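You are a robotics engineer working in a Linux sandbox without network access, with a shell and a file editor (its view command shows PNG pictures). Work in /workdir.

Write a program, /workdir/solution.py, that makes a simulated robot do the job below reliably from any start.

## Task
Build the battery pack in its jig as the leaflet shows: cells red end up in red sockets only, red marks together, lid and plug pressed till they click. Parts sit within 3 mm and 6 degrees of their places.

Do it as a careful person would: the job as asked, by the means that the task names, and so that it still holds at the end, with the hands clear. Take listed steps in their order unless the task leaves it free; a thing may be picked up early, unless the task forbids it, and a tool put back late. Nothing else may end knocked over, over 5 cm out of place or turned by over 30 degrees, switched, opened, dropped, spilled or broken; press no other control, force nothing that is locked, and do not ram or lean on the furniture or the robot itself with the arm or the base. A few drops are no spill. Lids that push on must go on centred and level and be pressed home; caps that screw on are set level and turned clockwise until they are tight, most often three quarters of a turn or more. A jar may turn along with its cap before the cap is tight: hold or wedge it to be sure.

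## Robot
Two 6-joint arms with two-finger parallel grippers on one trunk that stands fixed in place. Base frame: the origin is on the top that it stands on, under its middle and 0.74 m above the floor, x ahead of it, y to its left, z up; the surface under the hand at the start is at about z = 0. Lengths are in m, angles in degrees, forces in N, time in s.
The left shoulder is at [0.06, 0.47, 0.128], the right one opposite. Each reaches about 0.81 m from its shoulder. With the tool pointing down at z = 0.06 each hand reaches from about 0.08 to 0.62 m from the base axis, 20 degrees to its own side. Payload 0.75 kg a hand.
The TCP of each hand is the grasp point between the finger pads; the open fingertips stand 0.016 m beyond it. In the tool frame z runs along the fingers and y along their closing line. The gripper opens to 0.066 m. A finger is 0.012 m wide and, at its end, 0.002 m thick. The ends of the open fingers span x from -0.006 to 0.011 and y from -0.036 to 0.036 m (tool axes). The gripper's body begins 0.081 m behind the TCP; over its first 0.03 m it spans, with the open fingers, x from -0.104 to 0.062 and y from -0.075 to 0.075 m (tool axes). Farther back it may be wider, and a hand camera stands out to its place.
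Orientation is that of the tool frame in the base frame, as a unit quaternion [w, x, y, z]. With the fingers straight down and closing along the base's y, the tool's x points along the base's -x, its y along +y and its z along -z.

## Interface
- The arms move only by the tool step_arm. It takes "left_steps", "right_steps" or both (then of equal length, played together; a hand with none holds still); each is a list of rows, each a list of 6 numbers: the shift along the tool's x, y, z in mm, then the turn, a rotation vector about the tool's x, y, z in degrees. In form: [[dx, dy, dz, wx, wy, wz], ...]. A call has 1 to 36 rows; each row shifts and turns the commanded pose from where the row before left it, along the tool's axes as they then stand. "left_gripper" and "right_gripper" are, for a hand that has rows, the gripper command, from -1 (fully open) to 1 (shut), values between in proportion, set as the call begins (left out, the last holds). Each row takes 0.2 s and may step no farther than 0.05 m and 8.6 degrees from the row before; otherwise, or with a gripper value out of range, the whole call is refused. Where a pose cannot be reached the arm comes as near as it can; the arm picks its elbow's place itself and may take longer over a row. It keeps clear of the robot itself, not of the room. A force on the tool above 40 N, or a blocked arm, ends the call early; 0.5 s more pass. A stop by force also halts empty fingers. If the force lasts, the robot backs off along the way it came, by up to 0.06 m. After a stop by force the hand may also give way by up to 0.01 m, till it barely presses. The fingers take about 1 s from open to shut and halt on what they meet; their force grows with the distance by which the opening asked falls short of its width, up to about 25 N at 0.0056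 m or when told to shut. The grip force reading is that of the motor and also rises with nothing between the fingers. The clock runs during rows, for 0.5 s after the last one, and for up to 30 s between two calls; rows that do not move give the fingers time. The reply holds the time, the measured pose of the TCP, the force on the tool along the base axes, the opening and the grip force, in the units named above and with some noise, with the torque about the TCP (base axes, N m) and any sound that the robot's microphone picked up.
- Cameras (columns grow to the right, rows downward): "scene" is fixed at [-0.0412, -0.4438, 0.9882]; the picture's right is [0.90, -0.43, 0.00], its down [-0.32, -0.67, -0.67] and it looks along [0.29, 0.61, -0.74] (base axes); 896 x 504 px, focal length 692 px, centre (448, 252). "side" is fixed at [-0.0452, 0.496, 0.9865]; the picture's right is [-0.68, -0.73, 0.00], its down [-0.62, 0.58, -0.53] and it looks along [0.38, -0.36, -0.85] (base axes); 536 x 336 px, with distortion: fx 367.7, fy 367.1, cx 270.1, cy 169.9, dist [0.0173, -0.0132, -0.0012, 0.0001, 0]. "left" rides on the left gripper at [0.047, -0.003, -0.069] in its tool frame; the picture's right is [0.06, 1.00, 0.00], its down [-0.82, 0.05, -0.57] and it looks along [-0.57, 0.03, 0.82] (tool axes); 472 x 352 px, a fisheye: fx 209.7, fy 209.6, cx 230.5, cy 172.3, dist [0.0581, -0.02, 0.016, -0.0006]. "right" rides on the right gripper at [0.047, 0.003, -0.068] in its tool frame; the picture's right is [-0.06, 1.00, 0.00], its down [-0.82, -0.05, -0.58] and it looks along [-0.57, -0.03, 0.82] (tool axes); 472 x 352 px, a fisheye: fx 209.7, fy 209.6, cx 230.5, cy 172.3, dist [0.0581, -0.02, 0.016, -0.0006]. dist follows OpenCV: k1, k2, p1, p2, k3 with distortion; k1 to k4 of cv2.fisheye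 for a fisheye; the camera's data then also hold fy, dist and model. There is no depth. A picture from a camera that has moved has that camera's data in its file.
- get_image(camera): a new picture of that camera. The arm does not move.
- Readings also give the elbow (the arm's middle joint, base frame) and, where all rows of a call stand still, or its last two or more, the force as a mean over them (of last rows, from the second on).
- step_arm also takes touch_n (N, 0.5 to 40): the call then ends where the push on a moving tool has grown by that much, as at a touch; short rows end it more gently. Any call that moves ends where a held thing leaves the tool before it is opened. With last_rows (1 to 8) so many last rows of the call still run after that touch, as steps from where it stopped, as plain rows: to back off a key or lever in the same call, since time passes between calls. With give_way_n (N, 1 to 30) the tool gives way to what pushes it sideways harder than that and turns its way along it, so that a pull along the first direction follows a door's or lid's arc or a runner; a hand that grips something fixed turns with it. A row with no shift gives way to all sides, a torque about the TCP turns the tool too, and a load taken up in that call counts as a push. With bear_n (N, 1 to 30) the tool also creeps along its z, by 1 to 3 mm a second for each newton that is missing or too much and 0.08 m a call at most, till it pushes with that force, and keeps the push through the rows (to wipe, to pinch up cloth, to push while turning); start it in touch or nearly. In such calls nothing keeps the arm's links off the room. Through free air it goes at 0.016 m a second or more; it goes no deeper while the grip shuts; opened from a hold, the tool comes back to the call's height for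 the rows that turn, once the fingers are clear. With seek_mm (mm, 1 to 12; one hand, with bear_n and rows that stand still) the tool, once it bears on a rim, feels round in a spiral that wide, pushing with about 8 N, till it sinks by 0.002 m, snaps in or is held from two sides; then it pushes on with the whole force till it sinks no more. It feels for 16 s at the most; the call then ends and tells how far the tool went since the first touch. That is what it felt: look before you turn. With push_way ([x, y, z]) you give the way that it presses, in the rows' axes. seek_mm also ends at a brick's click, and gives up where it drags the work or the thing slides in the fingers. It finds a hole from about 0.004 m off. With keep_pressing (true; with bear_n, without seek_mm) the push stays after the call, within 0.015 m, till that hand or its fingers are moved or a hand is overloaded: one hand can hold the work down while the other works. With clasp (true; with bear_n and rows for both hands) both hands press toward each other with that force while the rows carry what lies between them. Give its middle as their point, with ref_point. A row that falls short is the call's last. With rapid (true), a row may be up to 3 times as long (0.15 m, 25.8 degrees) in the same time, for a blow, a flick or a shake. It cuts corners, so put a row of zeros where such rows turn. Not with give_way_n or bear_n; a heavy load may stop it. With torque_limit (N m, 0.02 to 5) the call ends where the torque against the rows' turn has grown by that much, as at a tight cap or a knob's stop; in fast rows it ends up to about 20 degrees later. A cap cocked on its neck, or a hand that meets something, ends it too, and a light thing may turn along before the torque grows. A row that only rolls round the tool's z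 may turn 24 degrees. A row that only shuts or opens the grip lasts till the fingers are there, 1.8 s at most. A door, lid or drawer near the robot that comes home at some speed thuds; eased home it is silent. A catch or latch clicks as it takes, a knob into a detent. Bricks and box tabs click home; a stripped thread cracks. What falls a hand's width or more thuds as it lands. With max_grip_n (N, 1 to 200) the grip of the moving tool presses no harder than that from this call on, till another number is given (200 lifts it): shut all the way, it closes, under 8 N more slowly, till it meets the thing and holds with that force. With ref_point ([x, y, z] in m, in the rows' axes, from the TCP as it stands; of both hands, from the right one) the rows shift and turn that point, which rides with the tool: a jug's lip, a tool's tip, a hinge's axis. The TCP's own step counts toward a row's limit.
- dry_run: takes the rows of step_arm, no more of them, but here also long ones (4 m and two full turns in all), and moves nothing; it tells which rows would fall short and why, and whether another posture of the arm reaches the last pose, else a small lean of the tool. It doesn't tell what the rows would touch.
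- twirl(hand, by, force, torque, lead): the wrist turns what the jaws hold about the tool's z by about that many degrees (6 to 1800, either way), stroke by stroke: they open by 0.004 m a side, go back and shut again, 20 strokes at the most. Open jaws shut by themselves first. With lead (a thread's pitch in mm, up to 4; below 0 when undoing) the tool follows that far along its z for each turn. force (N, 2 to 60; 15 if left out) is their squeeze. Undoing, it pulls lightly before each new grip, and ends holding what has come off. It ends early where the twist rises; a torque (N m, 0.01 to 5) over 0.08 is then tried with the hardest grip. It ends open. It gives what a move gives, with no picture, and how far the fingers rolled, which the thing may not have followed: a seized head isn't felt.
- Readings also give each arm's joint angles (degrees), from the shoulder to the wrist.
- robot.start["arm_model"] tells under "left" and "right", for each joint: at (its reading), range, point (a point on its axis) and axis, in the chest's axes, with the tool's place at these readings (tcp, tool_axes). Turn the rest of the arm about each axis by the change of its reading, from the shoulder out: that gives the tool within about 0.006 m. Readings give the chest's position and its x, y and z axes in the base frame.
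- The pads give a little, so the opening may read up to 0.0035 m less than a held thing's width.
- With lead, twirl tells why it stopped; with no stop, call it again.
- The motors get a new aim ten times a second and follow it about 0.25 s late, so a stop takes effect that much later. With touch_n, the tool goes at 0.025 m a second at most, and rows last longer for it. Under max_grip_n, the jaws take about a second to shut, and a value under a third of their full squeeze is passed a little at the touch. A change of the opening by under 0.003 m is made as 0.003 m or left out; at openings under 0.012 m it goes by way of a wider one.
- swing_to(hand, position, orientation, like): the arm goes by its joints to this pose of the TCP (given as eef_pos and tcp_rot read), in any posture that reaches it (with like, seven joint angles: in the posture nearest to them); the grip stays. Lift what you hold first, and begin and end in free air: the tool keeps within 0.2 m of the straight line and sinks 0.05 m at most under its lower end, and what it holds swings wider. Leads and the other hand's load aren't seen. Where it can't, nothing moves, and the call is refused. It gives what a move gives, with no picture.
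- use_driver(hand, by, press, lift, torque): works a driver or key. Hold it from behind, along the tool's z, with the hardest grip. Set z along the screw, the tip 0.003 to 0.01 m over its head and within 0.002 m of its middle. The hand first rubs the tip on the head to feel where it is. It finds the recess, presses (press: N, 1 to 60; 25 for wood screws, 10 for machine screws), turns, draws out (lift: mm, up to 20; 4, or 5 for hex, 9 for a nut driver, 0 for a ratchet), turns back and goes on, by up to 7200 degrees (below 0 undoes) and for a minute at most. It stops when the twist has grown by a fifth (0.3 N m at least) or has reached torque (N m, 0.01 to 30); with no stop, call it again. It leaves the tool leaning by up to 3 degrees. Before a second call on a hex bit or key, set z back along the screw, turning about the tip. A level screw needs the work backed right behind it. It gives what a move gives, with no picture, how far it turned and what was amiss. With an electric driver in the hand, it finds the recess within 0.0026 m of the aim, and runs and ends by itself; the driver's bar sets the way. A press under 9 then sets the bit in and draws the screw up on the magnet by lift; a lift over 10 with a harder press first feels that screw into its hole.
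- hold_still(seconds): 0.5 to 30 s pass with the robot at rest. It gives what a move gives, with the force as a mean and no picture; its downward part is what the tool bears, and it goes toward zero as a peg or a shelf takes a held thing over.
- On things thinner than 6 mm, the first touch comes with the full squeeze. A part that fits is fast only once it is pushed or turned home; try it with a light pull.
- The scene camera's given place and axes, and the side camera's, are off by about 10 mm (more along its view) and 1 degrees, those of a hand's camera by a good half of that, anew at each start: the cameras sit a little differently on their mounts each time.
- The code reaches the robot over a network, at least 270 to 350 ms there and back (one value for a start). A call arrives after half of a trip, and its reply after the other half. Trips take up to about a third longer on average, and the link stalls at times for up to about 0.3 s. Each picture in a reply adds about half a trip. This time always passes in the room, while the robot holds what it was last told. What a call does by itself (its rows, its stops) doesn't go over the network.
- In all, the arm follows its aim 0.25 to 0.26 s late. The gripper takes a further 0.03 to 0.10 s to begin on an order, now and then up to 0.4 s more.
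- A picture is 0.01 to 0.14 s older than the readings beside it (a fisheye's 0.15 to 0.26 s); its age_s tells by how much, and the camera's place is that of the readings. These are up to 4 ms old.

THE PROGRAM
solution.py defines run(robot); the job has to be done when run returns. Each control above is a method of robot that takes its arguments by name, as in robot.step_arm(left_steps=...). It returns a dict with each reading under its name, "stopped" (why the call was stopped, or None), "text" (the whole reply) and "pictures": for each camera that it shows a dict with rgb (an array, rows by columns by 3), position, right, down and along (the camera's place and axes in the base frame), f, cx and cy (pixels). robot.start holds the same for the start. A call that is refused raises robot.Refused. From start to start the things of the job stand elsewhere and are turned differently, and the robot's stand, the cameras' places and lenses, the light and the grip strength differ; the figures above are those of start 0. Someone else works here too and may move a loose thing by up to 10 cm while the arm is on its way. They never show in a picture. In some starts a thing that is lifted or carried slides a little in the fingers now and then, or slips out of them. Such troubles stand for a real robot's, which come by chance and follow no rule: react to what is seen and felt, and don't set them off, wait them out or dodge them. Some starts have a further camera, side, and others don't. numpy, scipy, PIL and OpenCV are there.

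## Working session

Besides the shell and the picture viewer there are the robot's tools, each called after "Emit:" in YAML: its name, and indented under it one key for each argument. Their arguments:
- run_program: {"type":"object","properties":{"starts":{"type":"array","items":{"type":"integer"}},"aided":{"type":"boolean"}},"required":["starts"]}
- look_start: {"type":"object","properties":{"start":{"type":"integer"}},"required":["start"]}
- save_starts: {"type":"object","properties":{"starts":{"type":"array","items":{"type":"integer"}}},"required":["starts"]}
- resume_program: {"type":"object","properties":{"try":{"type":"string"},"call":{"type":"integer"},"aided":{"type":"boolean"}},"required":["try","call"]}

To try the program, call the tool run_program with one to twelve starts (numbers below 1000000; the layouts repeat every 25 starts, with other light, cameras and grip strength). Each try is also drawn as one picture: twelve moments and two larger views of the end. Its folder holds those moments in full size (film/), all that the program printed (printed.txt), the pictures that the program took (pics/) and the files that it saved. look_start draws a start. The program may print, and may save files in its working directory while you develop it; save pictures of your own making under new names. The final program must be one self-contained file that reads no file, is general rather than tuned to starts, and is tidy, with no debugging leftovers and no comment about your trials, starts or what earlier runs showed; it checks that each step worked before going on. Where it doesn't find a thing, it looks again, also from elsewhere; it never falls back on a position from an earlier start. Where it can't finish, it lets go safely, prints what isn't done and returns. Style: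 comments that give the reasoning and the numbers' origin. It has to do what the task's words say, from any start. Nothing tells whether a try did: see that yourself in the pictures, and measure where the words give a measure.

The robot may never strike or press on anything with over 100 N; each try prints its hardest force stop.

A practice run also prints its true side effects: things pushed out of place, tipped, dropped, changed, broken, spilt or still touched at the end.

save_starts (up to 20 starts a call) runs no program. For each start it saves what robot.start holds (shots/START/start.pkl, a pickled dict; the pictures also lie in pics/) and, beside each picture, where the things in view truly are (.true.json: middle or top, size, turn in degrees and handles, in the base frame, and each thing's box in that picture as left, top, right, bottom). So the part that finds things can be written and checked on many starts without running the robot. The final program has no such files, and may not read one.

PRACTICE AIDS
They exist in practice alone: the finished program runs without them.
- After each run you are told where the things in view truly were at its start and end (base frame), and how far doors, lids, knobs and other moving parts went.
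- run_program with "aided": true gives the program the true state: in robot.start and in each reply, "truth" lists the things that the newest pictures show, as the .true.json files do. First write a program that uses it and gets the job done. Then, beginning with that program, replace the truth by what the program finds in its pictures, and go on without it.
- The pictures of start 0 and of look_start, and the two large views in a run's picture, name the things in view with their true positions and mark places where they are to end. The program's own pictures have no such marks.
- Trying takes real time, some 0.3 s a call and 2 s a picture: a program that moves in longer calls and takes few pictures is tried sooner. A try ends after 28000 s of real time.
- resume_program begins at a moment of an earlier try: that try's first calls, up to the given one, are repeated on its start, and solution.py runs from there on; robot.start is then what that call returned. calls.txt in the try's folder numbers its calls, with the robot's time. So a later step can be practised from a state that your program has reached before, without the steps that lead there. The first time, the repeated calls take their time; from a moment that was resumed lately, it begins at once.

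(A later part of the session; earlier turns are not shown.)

Emit:
run_program:
  starts: [9]

```text
start 9: the program ran to its end; ended at 267 s after 244 calls; force stops 0; side effects: none; picture: runs/007_start9/film.png
truly, at the start (base frame, m): pack base middle [0.455, 0.191, 0.043], turned 122.0 degrees; pack cell middle [0.212, 0.281, 0.035], turned -117.0 degrees; pack cell middle [0.209, 0.39, 0.04], turned -88.0 degrees; pack cell middle [0.188, 0.459, 0.035], turned -37.0 degrees; pack cell middle [0.263, 0.344, 0.04], turned -88.0 degrees; pack cell middle [0.472, 0.305, 0.035], turned 98.0 degrees; pack cell middle [0.313, 0.394, 0.04], turned -88.0 degrees; pack casing middle [0.131, 0.132, 0.035], turned 107.0 degrees; contact lid middle [0.433, -0.033, 0.01], turned -114.0 degrees; safety plug middle [0.423, 0.39, 0.013], turned -40.0 degrees; leaflet middle [0.629, -0.505, 0.133], turned -90.0 degrees; motor arm middle [0.408, -0.273, 0.018], turned -86.0 degrees; motor arm middle [0.337, -0.273, 0.018], turned -89.0 degrees; cell stand middle [0.262, 0.368, 0.011], turned -88.0 degrees; motor arm middle [0.265, -0.273, 0.018], turned -93.0 degrees; plug stand middle [0.437, 0.367, 0.007], turned -98.0 degrees
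truly, at the end (base frame, m): pack base middle [0.455, 0.191, 0.043], turned 122.0 degrees; pack cell middle [0.212, 0.281, 0.035], turned -117.0 degrees; pack cell middle [0.209, 0.39, 0.04], turned -88.0 degrees; pack cell middle [0.188, 0.459, 0.035], turned -37.0 degrees; pack cell middle [0.263, 0.344, 0.04], turned -88.0 degrees; pack cell middle [0.472, 0.305, 0.035], turned 98.0 degrees; pack cell middle [0.313, 0.394, 0.04], turned -88.0 degrees; pack casing middle [0.131, 0.132, 0.035], turned 107.0 degrees; contact lid middle [0.433, -0.033, 0.01], turned -114.0 degrees; safety plug middle [0.423, 0.39, 0.013], turned -40.0 degrees; plug stand middle [0.437, 0.367, 0.007], turned -98.0 degrees; cell stand middle [0.262, 0.368, 0.011], turned -88.0 degrees; leaflet middle [0.629, -0.505, 0.133], turned -90.0 degrees; motor arm middle [0.408, -0.273, 0.018], turned -86.0 degrees; leaflet middle [0.629, 0.196, 0.133], turned -90.0 degrees; motor arm middle [0.337, -0.273, 0.018], turned -89.0 degrees
```

```bash
cd /workdir; python3 - <<'E'
import pickle,numpy as np
np.set_printoptions(precision=2,suppress=True,linewidth=200)
L=pickle.load(open('runs/007_start9/log.pkl','rb'))
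for j in (0,1,2,4):
    c=np.degrees([l[1][j] for l in L if l[0]==j]); r=np.degrees([l[2][j] for l in L if l[0]==j])
    print(j,'lag',np.round((c-r)*100).astype(int)); print('  step',np.round(np.diff(r)*100).astype(int))
M=[l for l in L if l[0]>=9]
for a,b in zip(M[:24],M[1:]): print(b[0],'move',np.degrees(b[2]-a[2]),'lag',np.degrees(b[1]-b[2]))
E
```

```text
0 lag [  4  13  23  30  33  38  44  39  32  24  16  23  25   9  17  11  20  28  17   7  -3  -8  -9 -19 -21 -12  -9 -11  13   7  13   3  -5  -8 -11 -14 -11  -9 -13 -17 -19 -21  -6   4  15  25  30  36]
  step [  0   1   2   8   4   4  15  17  18  18   2   9  26   2  16   1   1   1   0   0  -4 -10   0  -8 -18 -14  -8 -34  -5 -15   0  -2  -6  -7  -7 -13 -11  -6  -6  -8  -7  -5   0  -1   0   5   3]
1 lag [  -6    3   17   20   28   32   33   16    0   -2    3   13   23   -3    7   -5    4   17    5   -6  -20  -33  -42  -52  -67  -78  -87  -96 -106 -103 -112 -119 -115 -124 -125 -119 -127 -136 -126
 -136 -138 -104  -95  -77  -65  -55  -41  -30]
  step [  1  -4   7   1   7   9  26  26  13   4   1  -1  36   0  22   1  -2   2   1   4   2   0   0   5   0  -1  -1   0 -14   0  -3 -14  -1  -9 -16  -1  -1 -20  -1  -8 -44   1  -9  -2   0  -4  -1]
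2 lag [  0  12  29  36  32  52  54  49   4  18  21  16  31  34  36  32  40  50  34  16   6   0  -9 -14 -17 -32 -33 -31 -20 -25 -39 -43 -29 -15 -25 -30 -33 -21 -17 -32 -37 -35 -28 -14  -2   8  17  19]
  step [ -2  -7   3  14 -10   8  15  55  -4   7  15  -4   7   8  14   2   0   6   8   0  -3  -1  -6  -6   5  -9 -12 -21  -5   4  -6 -24 -24  -1  -5  -8 -22 -14   5  -5 -12   3  -4  -3   0   2   8]
4 lag [ 11   7  17 -19  -9   3  15  -1  12  23   3  13  23   9  19  18 -20 -10 -19 -31 -42 -53 -64 -76 -18 -28 -38 -48 -48 -57 -22 -29 -39 -37 -47 -11 -21 -30 -41 -51 -48 -26 -15 -24 -16  -6   7  16]
  step [ 14   0  46   0  -2  -2  26  -3  -1  30   0   0  24   0  11  48   0   0   2   0   2   1   2 -69   0   0   0 -10  -1 -45  -3   0 -13   0 -46   0  -2   2   0 -13 -32  -1  20   1   0  -3   0]
10 move [ 0.13 -0.05  0.11  0.   -0.06  0.13] lag [ 0.04 -0.45  0.52 -0.39 -0.4   0.  ]
9 move [ 1.45  0.63 -0.45 -1.37 -0.53 -0.35] lag [-0.    0.21 -0.65 -0.66  0.02 -0.03]
9 move [-4.3   0.19 -1.13  0.46  0.31 -0.49] lag [-0.06 -1.38 -0.16 -0.48 -0.2   0.03]
9 move [ 3.12 -0.05  0.94  2.21 -0.46  0.51] lag [ 0.11  0.19  0.24 -0.17  0.12  0.32]
9 move [ 0.11  0.03 -0.   -2.05  0.24 -0.49] lag [ 0.58 -0.98 -0.5  -0.86  0.13  0.65]
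10 move [ 0.23 -0.04 -0.12 -0.25  0.07  0.15] lag [ 0.35 -0.94 -0.37 -0.61  0.06  0.5 ]
9 move [-2.2  -0.13  0.    1.74  0.71  0.14] lag [ 0.26 -1.18  0.33 -0.6   0.16  0.52]
9 move [ 0.32 -0.02  0.94  0.85 -1.22  1.47] lag [ 0.36 -1.06  0.52 -0.31 -0.38  0.45]
9 move [ 2.62 -0.01  0.07 -1.77  2.71  0.64] lag [ 0.15  0.05 -0.17 -0.7   0.17  0.34]
9 move [ 0.41  0.52 -0.07 -1.11 -1.5  -1.33] lag [ 0.29  0.17  0.01 -0.67 -0.09  0.1 ]
10 move [-0.01  0.02  0.01 -0.   -0.03 -0.01] lag [ 0.3   0.15  0.   -0.67 -0.06  0.12]
9 move [-3.25  0.01  0.03  1.92 -1.32 -1.49] lag [-0.16 -0.97  0.06 -0.31 -0.15  0.02]
9 move [ 0.54 -1.71  1.03 -0.91  1.75  0.05] lag [ 0.32 -1.14  0.59 -0.83 -0.09  0.45]
9 move [ 2.53  1.72 -0.27 -2.15 -0.23  1.24] lag [ 0.22  0.13 -0.47 -0.73 -0.19  0.34]
9 move [-0.48 -0.94  0.38  0.98 -0.68  0.24] lag [ 0.   -1.25  0.57 -0.64 -0.37  0.41]
10 move [ 0.03 -0.12  0.16 -0.01 -0.15  0.04] lag [-0.03 -1.13  0.41 -0.63 -0.21  0.37]
9 move [-0.93  1.73 -0.88  0.64  0.12 -2.12] lag [-0.25  0.29 -0.66 -0.45  0.01  0.06]
9 move [-1.77 -0.   -0.27  2.21  0.01  2.72] lag [-0.07 -1.36  0.08 -0.34 -0.46  0.68]
9 move [ 0.96 -0.05 -0.74 -1.97  0.58 -0.21] lag [ 0.16 -0.18 -0.39 -0.81  0.17  0.1 ]
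9 move [ 0.53 -1.33 -1.33 -1.01  0.68  0.04] lag [ 0.17 -1.44 -0.15 -0.6  -0.2   0.01]
10 move [ 0.   -0.08 -0.09 -0.01  0.06 -0.16] lag [ 0.16 -1.36 -0.06 -0.59 -0.26  0.17]
9 move [-0.08 -0.63  1.78  0.11 -1.16 -0.58] lag [-0.15 -1.32  0.82 -0.56 -0.56  0.31]
9 move [-2.72  0.15 -0.26  1.7   0.01 -0.52] lag [ 0.06  0.28 -0.66 -0.59  0.2   0.33]
9 move [ 3.43 -0.01  1.14  0.34  1.23  1.05] lag [ 0.17 -1.08  0.6  -0.19  0.07  0.43]
```

```bash
cd /workdir; ls -la dev; ls runs
```

```text
total 60
drwxr-xr-x 2 agent agent 4096 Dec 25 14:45 .
drwxr-xr-x 7 agent agent 4096 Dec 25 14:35 ..
-rw-r--r-- 1 agent agent  529 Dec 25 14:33 crop.py
-rw-r--r-- 1 agent agent 1052 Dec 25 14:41 errfit.py
-rw-r--r-- 1 agent agent 1831 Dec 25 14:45 errfit2.py
-rw-r--r-- 1 agent agent 3523 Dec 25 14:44 fing.py
-rw-r--r-- 1 agent agent 1580 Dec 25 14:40 fitdims.py
-rw-r--r-- 1 agent agent 1147 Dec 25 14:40 jigs.py
-rw-r--r-- 1 agent agent 1609 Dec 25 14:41 kin.py
-rw-r--r-- 1 agent agent 1966 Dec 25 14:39 models.py
lrwxrwxrwx 1 agent agent    7 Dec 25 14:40 runs -> ../runs
-rw-r--r-- 1 agent agent  883 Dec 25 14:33 sheet.py
lrwxrwxrwx 1 agent agent    8 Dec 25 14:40 shots -> ../shots
-rw-r--r-- 1 agent agent 9989 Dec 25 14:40 vis.py
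-rw-r--r-- 1 agent agent 1718 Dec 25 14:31 xlib.py
003_start19
004_start0
005_start0
006_start0
006_start12
006_start14
006_start2
006_start5
006_start9
007_start9
```

```bash
cd /workdir/dev; cat vis.py; cat models.py
```

```text
import numpy as np, cv2
from scipy.spatial.transform import Rotation as Rot
def pose(R=None,p=(0,0,0)):
    T=np.eye(4); T[:3,3]=p
    if R is not None: T[:3,:3]=R
    return T
def inv(T): return pose(T[:3,:3].T,-T[:3,:3].T@T[:3,3])
def rot(v): return cv2.Rodrigues(np.asarray(v,float))[0]
def rotvec(R): return Rot.from_matrix(R).as_rotvec()
def exp6(x): return pose(rot(x[3:6]),x[:3])
def log6(T): return np.r_[T[:3,3],rotvec(T[:3,:3])]
def apply(T,P): return P@T[:3,:3].T+T[:3,3]
def flat(x,y,z,yaw): return pose(rot([0,0,yaw]),(x,y,z))
class Pic:
    def __init__(s,d):
        s.rgb=d['rgb']; s.img=d['rgb'].astype(np.float32)
        s.f=np.array([d['f'],d.get('fy',d['f'])]); s.c=np.array([d['cx'],d['cy']]); s.k=d.get('dist'); s.model=d.get('model')
        s.T=pose(Rot.from_matrix(np.array([d['right'],d['down'],d['along']]).T).as_matrix(),d['position'])
        th=np.linspace(0,1.4,200)
        if s.model=='fisheye': s.tab=(s.bend(th),th)
    def bend(s,t):
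        k=s.k; t2=t*t
        return t*(1+t2*(k[0]+t2*(k[1]+t2*(k[2]+t2*k[3]))))
    def project(s,P):
        r=np.hypot(P[...,0],P[...,1])+1e-12
        if s.model=='fisheye':
            return P[...,:2]*(s.bend(np.minimum(np.arctan2(r,P[...,2]),1.5))/r)[...,None]*s.f+s.c
        x=P[...,:2]/P[...,2:]
        if s.model=='radial':
            r2=(x*x).sum(-1,keepdims=True); x=x*(1+r2*(s.k[0]+r2*s.k[1]))
        return x*s.f+s.c
    def rays(s,uv):
        x=(np.asarray(uv,float)-s.c)/s.f; r=np.hypot(x[...,0],x[...,1])+1e-12
        t=np.interp(r,*s.tab) if s.model=='fisheye' else np.arctan(r)
        return np.concatenate([x*(np.sin(t)/r)[...,None],np.cos(t)[...,None]],-1)
    def sample(s,uv,img=None):
        img=s.img if img is None else img
        m=uv.reshape(-1,uv.shape[-2],2).astype(np.float32)
        return cv2.remap(img,m,None,cv2.INTER_LINEAR,borderMode=cv2.BORDER_REPLICATE).reshape(uv.shape[:-1]+img.shape[2:])
def line(a,b,n):
    a,b=np.array(a,float),np.array(b,float); t=(np.arange(n)+1.)/(n+1)
    return a+t[:,None]*(b-a),np.tile((b-a)/np.linalg.norm(b-a),(n,1))
def rect(cx,cy,hx,hy,z,nx,ny):
    c=[(cx+hx,cy-hy,z),(cx+hx,cy+hy,z),(cx-hx,cy+hy,z),(cx-hx,cy-hy,z)]
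    L=[line(c[i],c[(i+1)%4],[ny,nx][i%2]) for i in range(4)]
    return np.vstack([l[0] for l in L]),np.vstack([l[1] for l in L])
def circle(cx,cy,r,z,n):
    a=(np.arange(n)+.5)*2*np.pi/n
    return np.c_[cx+r*np.cos(a),cy+r*np.sin(a),np.full(n,z)],np.c_[-np.sin(a),np.cos(a),0*a]
PAINT=dict(table=(120,152,175),cream=(215,213,185),red=(235,80,70),dark=(70,66,62),black=(30,26,18),maroon=(140,40,20),yellow=(225,190,50),
  orange=(235,170,50),cyan=(70,150,190),steel=(200,200,200),white=(210,210,210),grey=(105,100,95),finger=(50,48,48))
FEAT=np.array([[.2,.2,.2],[.8,-.8,0],[.4,.4,-.8]],np.float32)
MM=1e-3
def box(x,y,z0,z1,hx,hy,paint): return ('box',np.array([x,y,(z0+z1)/2])*MM,np.array([hx,hy,(z1-z0)/2])*MM,paint)
def cyl(x,y,z0,z1,r,paint): return ('cyl',np.array([x,y,(z0+z1)/2])*MM,np.array([r,r,(z1-z0)/2])*MM,paint)
class Shape:
    def __init__(s,solids,n=None,mute=()):
        s.solids=solids; s.n=n or {}
        s.round=np.array([k[0]=='cyl' for k in solids]); s.c=np.array([k[1] for k in solids]); s.h=np.array([k[2] for k in solids])
        s.paint=np.array([PAINT[k[3]] for k in solids],float)
        P,D,S,G=[],[],[],[]; s.rods=[]
        def add(i,e,step): P.append(e[0]);D.append(e[1]);S.append(np.full(len(e[0]),step));G.append(np.full(len(e[0]),i))
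        def cnt(key,L): return s.n.setdefault(key,max(2,int(L/MM)))
        for i,(kind,c,h,_) in enumerate(solids):
            if i in mute: continue
            thin=h[2]<.2*MM
            for sz in ((1,) if thin else (1,-1)):
                z=c[2]+sz*h[2]
                if kind=='box': add(i,rect(c[0],c[1],h[0],h[1],z,cnt((i,0),2*h[0]),cnt((i,1),2*h[1])),MM)
                else: add(i,circle(c[0],c[1],h[0],z,cnt((i,0),2*np.pi*h[0])),MM)
            if thin: continue
            n=cnt((i,2),2*h[2])
            if kind=='box':
                for a in (1,-1):
                    for b in (1,-1): add(i,line(c+h*[a,b,-1],c+h*[a,b,1],n),MM)
            else:
                for a in (1,-1):
                    s.rods.append((sum(map(len,P)),n,c,h[0],a)); add(i,line(c+h*[0,0,-1],c+h*[0,0,1],n),MM)
        s.P,s.D,s.G=np.vstack(P),np.vstack(D),np.concatenate(G)
        s.rod=np.zeros(len(s.P),bool)
        for k,n,*_ in s.rods: s.rod[k:k+n]=True
    def points(s,eye):
        P=s.P.copy()
        for k,n,c,r,side in s.rods:
            v=eye[:2]-c[:2]; d=max(np.hypot(*v),r*1.001); a=np.arctan2(v[1],v[0])+side*np.arccos(r/d)
            P[k:k+n,:2]=c[:2]+r*np.array([np.cos(a),np.sin(a)])
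        return P
    def trace(s,eye,d):
        o=(eye-s.c)[None]; d=d[:,None,:]; d=np.where(abs(d)<1e-9,1e-9,d)
        a,b=(-s.h-o)/d,(s.h-o)/d; lo,hi=np.minimum(a,b),np.maximum(a,b)
        A=(d[...,:2]**2).sum(-1); B=(d[...,:2]*o[...,:2]).sum(-1); q=B*B-A*((o[...,:2]**2).sum(-1)-s.h[:,0]**2)
        w=np.sqrt(np.maximum(q,0))
        for k in (0,1):
            lo[...,k]=np.where(s.round,np.where(q>0,(-B-w)/A,9),lo[...,k]); hi[...,k]=np.where(s.round,(-B+w)/A,hi[...,k])
        t=lo.max(-1); t=np.where((t<hi.min(-1))&(t>0),t,np.inf)
        i=t.argmin(1); n=np.arange(len(i)); face=lo[n,i].argmax(-1)
        return t[n,i],i,face
def shoot(scene,d):
    """scene: list of (shape, camera-from-part). returns depth, colour"""
    t=np.full(len(d),np.inf); col=np.tile(np.array(PAINT['table'],float),(len(d),1))
    who=np.full(len(d),-1)
    for j,(sh,T) in enumerate(scene):
        ti,i,face=sh.trace(inv(T)[:3,3],d@T[:3,:3]); m=ti<t
        who[m]=i[m] if j==0 else -1
        t[m]=ti[m]; col[m]=(sh.paint[i]*np.where(face==2,1,.6)[:,None])[m]
    return t,col,who
def outline(pic,sh,T,others=(),gap=2.5):
    P=sh.points(inv(T)[:3,3]); Pc=apply(T,P); uv=pic.project(Pc)
    tan=pic.project(apply(T,P+sh.D*MM))-uv; L=np.hypot(*tan.T)+1e-9
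    k=np.flatnonzero(np.diff(np.floor(np.cumsum(L)/gap),prepend=0)>0)
    H,W=pic.rgb.shape[:2]
    k=k[(uv[k,0]>3)&(uv[k,0]<W-4)&(uv[k,1]>3)&(uv[k,1]<H-4)&(Pc[k,2]>0.005)]
    if pic.model=='fisheye': k=k[np.hypot(*(uv[k]-pic.c).T)<228]
    uv=uv[k]; n=np.c_[-tan[k,1],tan[k,0]]/L[k,None]; N=len(k)
    if N==0: return k,P[k],uv,n,np.zeros((0,3))
    t,col,who=shoot([(sh,T),*others],pic.rays(np.vstack([uv-.15*n,uv+.15*n])))
    dist=np.linalg.norm(Pc[k],axis=1); t=t.reshape(2,N); col=col.reshape(2,N,3)
    want=(col[1]-col[0])@FEAT.T
    own=who.reshape(2,N)==sh.G[k]; side=sh.rod[k]
    ok=np.where(side,(own[0]!=own[1])&(own|(t>dist)).all(0),own.any(0)&(t.max(0)>dist-.6*MM)&(t.min(0)>dist-3*MM))&(np.linalg.norm(want,axis=1)>12)
    return k[ok],P[k][ok],uv[ok],n[ok],want[ok]
def find_edges(pic,uv,n,want,reach):
    if not hasattr(pic,'feat'): pic.feat=cv2.GaussianBlur(pic.img@FEAT.T,(0,0),.7)
    s=np.arange(-reach-1,reach+1.01,.5); t=np.c_[n[:,1],-n[:,0]]
    g=uv[:,None]+s[None,:,None]*n[:,None]
    prof=(pic.sample(g+.8*t[:,None],pic.feat)+pic.sample(g-.8*t[:,None],pic.feat))/2
    d=(prof[:,4:]-prof[:,:-4])/2; s=s[2:-2]
    size=np.linalg.norm(want,axis=1); r=np.einsum('nsc,nc->ns',d,want/size[:,None])
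    cos=r/(np.linalg.norm(d,axis=2)+1e-6)
    peak=(r[:,1:-1]>=r[:,:-2])&(r[:,1:-1]>r[:,2:])
    sc=np.where(peak,(np.minimum(r,size[:,None]*.25)*np.maximum(cos,0)*np.exp(-.5*(s/reach)**2))[:,1:-1],0)
    j=sc.argmax(1)+1; i=np.arange(len(j)); a,b,c=r[i,j-1],r[i,j],r[i,j+1]
    off=s[j]+.25*np.clip((a-c)/np.minimum(a-2*b+c,-1e-6),-1,1)
    w=np.where((sc.max(1)>0)&(cos[i,j]>.6)&(b>2),np.clip(b/15,0,1),0)
    return off,w
def jac(pic,T,P,n):
    Pc=apply(T,P); uv=pic.project(Pc)
    g=np.stack([((pic.project(Pc+e*1e-6)-uv)*n).sum(1)/1e-6 for e in np.eye(3)],1)@T[:3,:3]
    return np.c_[g,np.cross(P,g)]
def track(pic,sh,T,others=(),sig=(.01,.01,.01,.1,.1,.1),reaches=(12,8,5,3,2,2),hide=None):
    T0=T; Wp=np.diag(1/np.array(sig)**2)
    for reach in reaches:
        k,P,uv,n,want=outline(pic,sh,T,others)
        if hide is not None and len(k):
            m=pic.sample(uv[None],hide)[0]<.1; k,P,uv,n,want=k[m],P[m],uv[m],n[m],want[m]
        if len(k)<8: return T,dict(q=0,n=0)
        off,w=find_edges(pic,uv,n,want,reach); J=jac(pic,T,P,n); x=np.zeros(6); x0=log6(inv(T0)@T)
        for it in range(5):
            c=max(.6,reach/(1+it)/1.5); r=off-J@x; ww=w/(1+(r/c)**2)**2/max(1,c)**2
            H=J.T@(J*ww[:,None]); x=np.linalg.solve(H+Wp,J.T@(ww*off)-Wp@x0)
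        T=T@exp6(x)
    r=off-J@x
    return T,dict(k=k,want=want,uv=uv+off[:,None]*n,n=n,w=w,r=r,H=H,q=np.mean((w>0)&(abs(r)<1)),P=P)
def draw(pic,fits,sc=3):
    im=cv2.resize(pic.rgb,None,fx=sc,fy=sc,interpolation=cv2.INTER_CUBIC)
    for T,f in fits:
        if 'P' not in f: continue
        for p,w,r in zip(pic.project(apply(T,f['P'])),f['w'],f['r']):
            cv2.circle(im,tuple(np.round(((p+.5)*sc-.5)*8).astype(int)),8,(0,255,0) if w>0 and abs(r)<1 else (255,0,255),-1,cv2.LINE_AA,3)
    return im

def shift_search(pic,sh,T,R=30,others=(),hide=None):
    if not hasattr(pic,'feat'): pic.feat=cv2.GaussianBlur(pic.img@FEAT.T,(0,0),.7)
    k,P,uv,n,want=outline(pic,sh,T,others,gap=6)
    if len(k)<8: return T,0
    g=np.arange(-R,R+1,2.); G=np.stack(np.meshgrid(g,g),-1).reshape(-1,2); q=uv[:,None]+G[None]
    d=pic.sample(q+2*n[:,None],pic.feat)-pic.sample(q-2*n[:,None],pic.feat)
    size=np.linalg.norm(want,axis=1); r=np.einsum('nsc,nc->ns',d,want/size[:,None]); cos=r/(np.linalg.norm(d,axis=2)+1e-6)
    sc=(np.clip(r/size[:,None]/.5,0,1)*np.maximum(cos,0)**2).mean(0); j=sc.argmax()
    a,b=pic.rays(np.array([uv.mean(0),uv.mean(0)+G[j]]))
    return pose(rot(np.cross(a,b)))@T,sc[j]
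def darkmask(p):
    m=(cv2.GaussianBlur(p.img.max(2),(0,0),1)<85).astype(np.uint8)
    n,lab=cv2.connectedComponents(cv2.morphologyEx(m,cv2.MORPH_OPEN,np.ones((3,3))))
    ids=set(lab[230:300,40:140].ravel())|set(lab[230:300,340:430].ravel()); ids.discard(0)
    m=np.isin(lab,list(ids)).astype(np.uint8); m[:112]=0
    return cv2.dilate(m,np.ones((9,9))).astype(np.float32)
from vis import *
def jig(d):
    t=d['t']; a,b,w,r=d['px'],d['py'],d['w'],d['t']+d['rim']
    return [box(0,0,0,t,d['hx'],d['hy'],'cream'),cyl(d['dx'],0,t,t+.2,d['dr'],'red'),
      box(a+w/2,0,t,r,w/2,b+w,'cream'),box(-a-w/2,0,t,r,w/2,b+w,'cream'),box(0,b+w/2,t,r,a,w/2,'cream'),box(0,-b-w/2,t,r,a,w/2,'cream')]
JIG=dict(hx=84,hy=54,t=6,px=55,py=30.5,w=4,rim=6,dx=72,dr=6.5)
def base(d):
    f,t=d['f'],d['t']; S=[box(0,0,0,f,54,29.5,'dark'),box(0,0,f,t,d['hx'],d['hy'],'dark')]
    for i in (-1,0,1):
        for j in (-1,1):
            x,y=i*d['sx'],j*d['sy']
            if (i!=0)==(j==d['side']): S+=[cyl(x,y,t,t+.1,d['ro'],'red'),cyl(x,y,t,t+.2,d['ri'],'maroon')]
            else: S+=[cyl(x,y,t,t+.2,d['rb'],'black')]
    for s,c in ((1,'red'),(-1,'dark')): S+=[cyl(s*d['px'],0,t,d['pz'],d['pr'],c),cyl(s*d['px'],0,d['pz'],d['tz'],d['tr'],c)]
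    return S
BASE=dict(f=5,t=26,hx=51.5,hy=27,sx=26,sy=12.5,ro=12.7,ri=11,rb=11,px=45,pz=78,pr=3.5,tz=86,tr=2,side=-1)
def casing(d):
    w=d['w']; h=d['h']
    return [box(54-w/2,0,0,h,w/2,29.5,'yellow'),box(-54+w/2,0,0,h,w/2,29.5,'yellow'),box(0,29.5-w/2,0,h,54-w,w/2,'yellow'),box(0,-29.5+w/2,0,h,54-w,w/2,'yellow')]
CASING=dict(w=2,h=70)
def lid(d):
    t=d['t']; a,b,w,x,h=d['a'],d['b'],d['w'],d['sx'],d['h']
    return [box(0,0,d['z0'],t,54,29.5,'grey'),box(d['rx'],0,t,t+.2,d['rw'],d['ry'],'red'),cyl(d['px'],0,t,t+.2,d['pr'],'black'),cyl(-d['px'],0,t,t+.2,d['pr'],'black'),
      box(x+a-w/2,0,t,h,w/2,b,'orange'),box(x-a+w/2,0,t,h,w/2,b,'orange'),box(x,b-w/2,t,h,a-w,w/2,'orange'),box(x,-b+w/2,t,h,a-w,w/2,'orange'),box(x,0,t,t+.2,a-w,b-w,'black')]
LID=dict(z0=0,t=10,h=20,a=10.5,b=6.5,w=2,sx=-8,rx=33,rw=5,ry=27,px=45,pr=2.5)
def cell(d):
    return [cyl(0,0,0,d['b'],10.5,'cyan'),cyl(0,0,d['b'],d['t'],10.5,'red'),cyl(0,0,d['t'],70,d['r'],'steel')]
CELL=dict(b=57,t=69,r=3.5)
def plug(d):
    return [box(0,0,-15,d['m'],d['bx'],d['by'],'orange'),box(0,0,d['m'],15,11,7,'red')]
PLUG=dict(m=-1,bx=8,by=4)
```

```bash
cd /workdir/dev; cat kin.py; cat xlib.py; cat errfit2.py
```

```text
from vis import *
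def qR(q): return Rot.from_quat([q[1],q[2],q[3],q[0]]).as_matrix()
def Rx(a): c,s=np.cos(a),np.sin(a); return np.array([[1,0,0],[0,c,-s],[0,s,c]])
def Ry(a): c,s=np.cos(a),np.sin(a); return np.array([[c,0,s],[0,1,0],[-s,0,c]])
def Rz(a): c,s=np.cos(a),np.sin(a); return np.array([[c,-s,0],[s,c,0],[0,0,1]])
SH=np.array([.06,.47,.128]); HAND=.1997
def fk(q,S=SH,full=False):
    R1=Rz(q[0]); R2=R1@Ry(q[1]); e=S+R2@[.06,0,.3]; R3=R2@Ry(q[2]); w=e+R3@[0,0,.3]
    R4=R3@Rz(q[3]); R5=R4@Ry(q[4]); R6=R5@Rz(q[5]); T=pose(R6,w+HAND*R6[:,2])
    if full: return T,np.array([S,S,e,w,w,w]),np.array([R1[:,2],R1[:,1],R2[:,1],R3[:,2],R4[:,1],R5[:,2]])
    return T
def ik(T,S=SH):
    w=T[:3,3]-HAND*T[:3,2]-S; q0=np.arctan2(w[1],w[0]); r=np.hypot(w[0],w[1]); D=np.hypot(r,w[2]); a=np.hypot(.06,.3); b=.3
    c=(a*a+D*D-b*b)/(2*a*D)
    if abs(c)>1: return None
    up=np.arctan2(r,w[2])-np.arccos(c); q1=up-np.arctan2(.06,.3); q2=np.arctan2(r-a*np.sin(up),w[2]-a*np.cos(up))-q1
    M=(Rz(q0)@Ry(q1+q2)).T@T[:3,:3]
    return np.array([q0,q1,q2,np.arctan2(M[1,2],M[0,2]),np.arccos(np.clip(M[2,2],-1,1)),np.arctan2(M[2,1],-M[2,0])])
def gravity(q):
    T,P,A=fk(q,full=True)
    m=[(1,.9,(P[1]+P[2])/2),(2,.9,(P[2]+P[3])/2+(P[3]-P[2])*.1),(5,.9,P[3]+T[:3,2]*.085-T[:3,0]*.008)]
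    return np.array([sum(A[j]@np.cross(c-P[j],[0,0,-9.81*k]) for i,k,c in m if i>=j) for j in range(6)])
def read(r,side='left'): return pose(qR(r[side+'_tcp_rot']),r[side+'_eef_pos'])
MOUNT=pose(Rot.from_matrix(np.array([[0.0603,0.998,0],[-0.817,0.0493,-0.575],[-0.574,0.0348,0.818]]).T).as_matrix(),(.0472,-.0029,-.0685))
import numpy as np, pickle, time
from scipy.spatial.transform import Rotation as Rot
def qR(q): return Rot.from_quat([q[1],q[2],q[3],q[0]]).as_matrix()
def rv(v): return Rot.from_rotvec(v,degrees=True).as_matrix()
DOWN=np.diag([-1.,1,-1])
def tool(yaw=0,pitch=0,roll=0):
    return rv([0,0,yaw])@rv([0,-pitch,0])@rv([roll,0,0])@DOWN
class Arm:
    def __init__(s,robot,side='left'):
        s.robot=robot; s.side=side; s.r=robot.start; s.log=[]
        s.p=s.pos().copy(); s.R=s.rot()
    def pos(s): return np.array(s.r[s.side+'_eef_pos'])
    def rot(s): return qR(s.r[s.side+'_tcp_rot'])
    def rows(s,p,R,step=0.03,turn=8):
        w=Rot.from_matrix(s.R.T@R).as_rotvec(degrees=True)
        n=int(max(1,np.ceil(np.linalg.norm(p-s.p)/step),np.ceil(np.linalg.norm(w)/turn)))
        d=(p-s.p)/n; out=[]; Rc=s.R
        for i in range(n):
            out.append([*map(float,Rc.T@d*1000),*map(float,w/n)]); Rc=Rc@rv(w/n)
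        return out
    def go(s,p,R=None,grip=None,step=0.03,rest=1,**kw):
        p=np.array(p,float); R=s.R if R is None else R
        rows=s.rows(p,R,step)+[[0]*6]*rest
        for k in range(0,len(rows),36):
            a={s.side+'_steps':rows[k:k+36],**kw}
            if grip is not None: a[s.side+'_gripper']=grip
            s.r=s.robot.step_arm(**a)
            if s.r['stopped']: print('STOP',s.r['stopped']); break
        s.p=p; s.R=R
        return s.r
    def snap(s,tag,cam=None):
        cam=cam or s.side
        r=s.robot.get_image(camera=cam)
        s.log.append(dict(tag=tag,pic=r['pictures'][cam],read={k:v for k,v in s.r.items() if k!='pictures'},cmd=(s.p.copy(),s.R.copy()),truth=r.get('truth')))
        return r
    def save(s): pickle.dump(s.log,open('log.pkl','wb'))
from kin import *; import pickle
from scipy.optimize import least_squares
np.set_printoptions(precision=2,suppress=True,linewidth=190)
data=pickle.load(open('/tmp/jig1.pkl','rb'))
U=np.array([1e3]*3+[57.3]*3)
def run(M,use,show=False,src=0):
    M=[dict(m,q=ik(m['Tc']@inv(MOUNT))) if src else m for m in M]
    W0=np.median([(m['Tc']@m['T'])[:3,3] for m in M],0)
    # jig6, mount6, off6, flex6, scale, lens(3)
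    sig=np.r_[[.05,.05,.02*use['z']+1e-7,.03*use['tilt']+1e-7,.03*use['tilt']+1e-7,.2],[.02]*3+[.05]*3,np.array([1e-7,1,1,1,1,1e-7])*.05*use['off']+1e-7,np.array([1e-7,.01,.01,.05,.05,1e-7])*use['flex']+1e-8,.02*use['scale']+1e-7,np.array([.005]*3)*use['len']+1e-8]
    G=[gravity(m['q']) for m in M]
    S=[np.linalg.cholesky(np.linalg.inv(np.linalg.inv(m['H'])*1+np.diag([.0002]*3+[.001]*3)**2)).T for m in M]
    def res(z,raw=False):
        x=z*sig; W=flat(W0[0],W0[1],0,-np.pi/2)@exp6(x[:6]); out=[]
        for m,g,s in zip(M,G,S):
            q=m['q']+x[12:18]+x[18:24]*g; Tt,P,A=fk(q,full=True); Tt[:3,3]+=x[25]*(P[2]-P[1])/.3+x[26]*(P[3]-P[2])/.3
            T=m['T'].copy(); T[:3,3]*=1+x[24]
            e=log6(inv(T)@inv(Tt@MOUNT@exp6(x[6:12]))@W); out.append(e if raw else s@e)
        return np.array(out) if raw else np.r_[np.concatenate(out),z]
    r=least_squares(res,np.zeros(len(sig)),loss='soft_l1',f_scale=2); x=r.x*sig; E=res(r.x,True)*U
    sd=np.sqrt(np.diag(np.linalg.inv(r.jac.T@r.jac)))*sig
    print('cost',round(r.cost),'res',np.median(abs(E),0)*1.48,end=' ')
    if show: print('\n jig',x[:6]*U,W0[:2]*1e3,'mount',x[6:12]*U,'+-',sd[6:12]*U,'\n off',x[13:17]*57.3,'+-',sd[13:17]*57.3,'flex',x[19:23]*57.3,'+-',sd[19:23]*57.3,'scale%',x[24]*100,'len',x[25:27]*1e3,end='')
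    print()
for st,M in data.items():
    for src in (0,1): run(M,dict(z=0,tilt=0,off=1,flex=1,scale=1,len=0),src=src)
```

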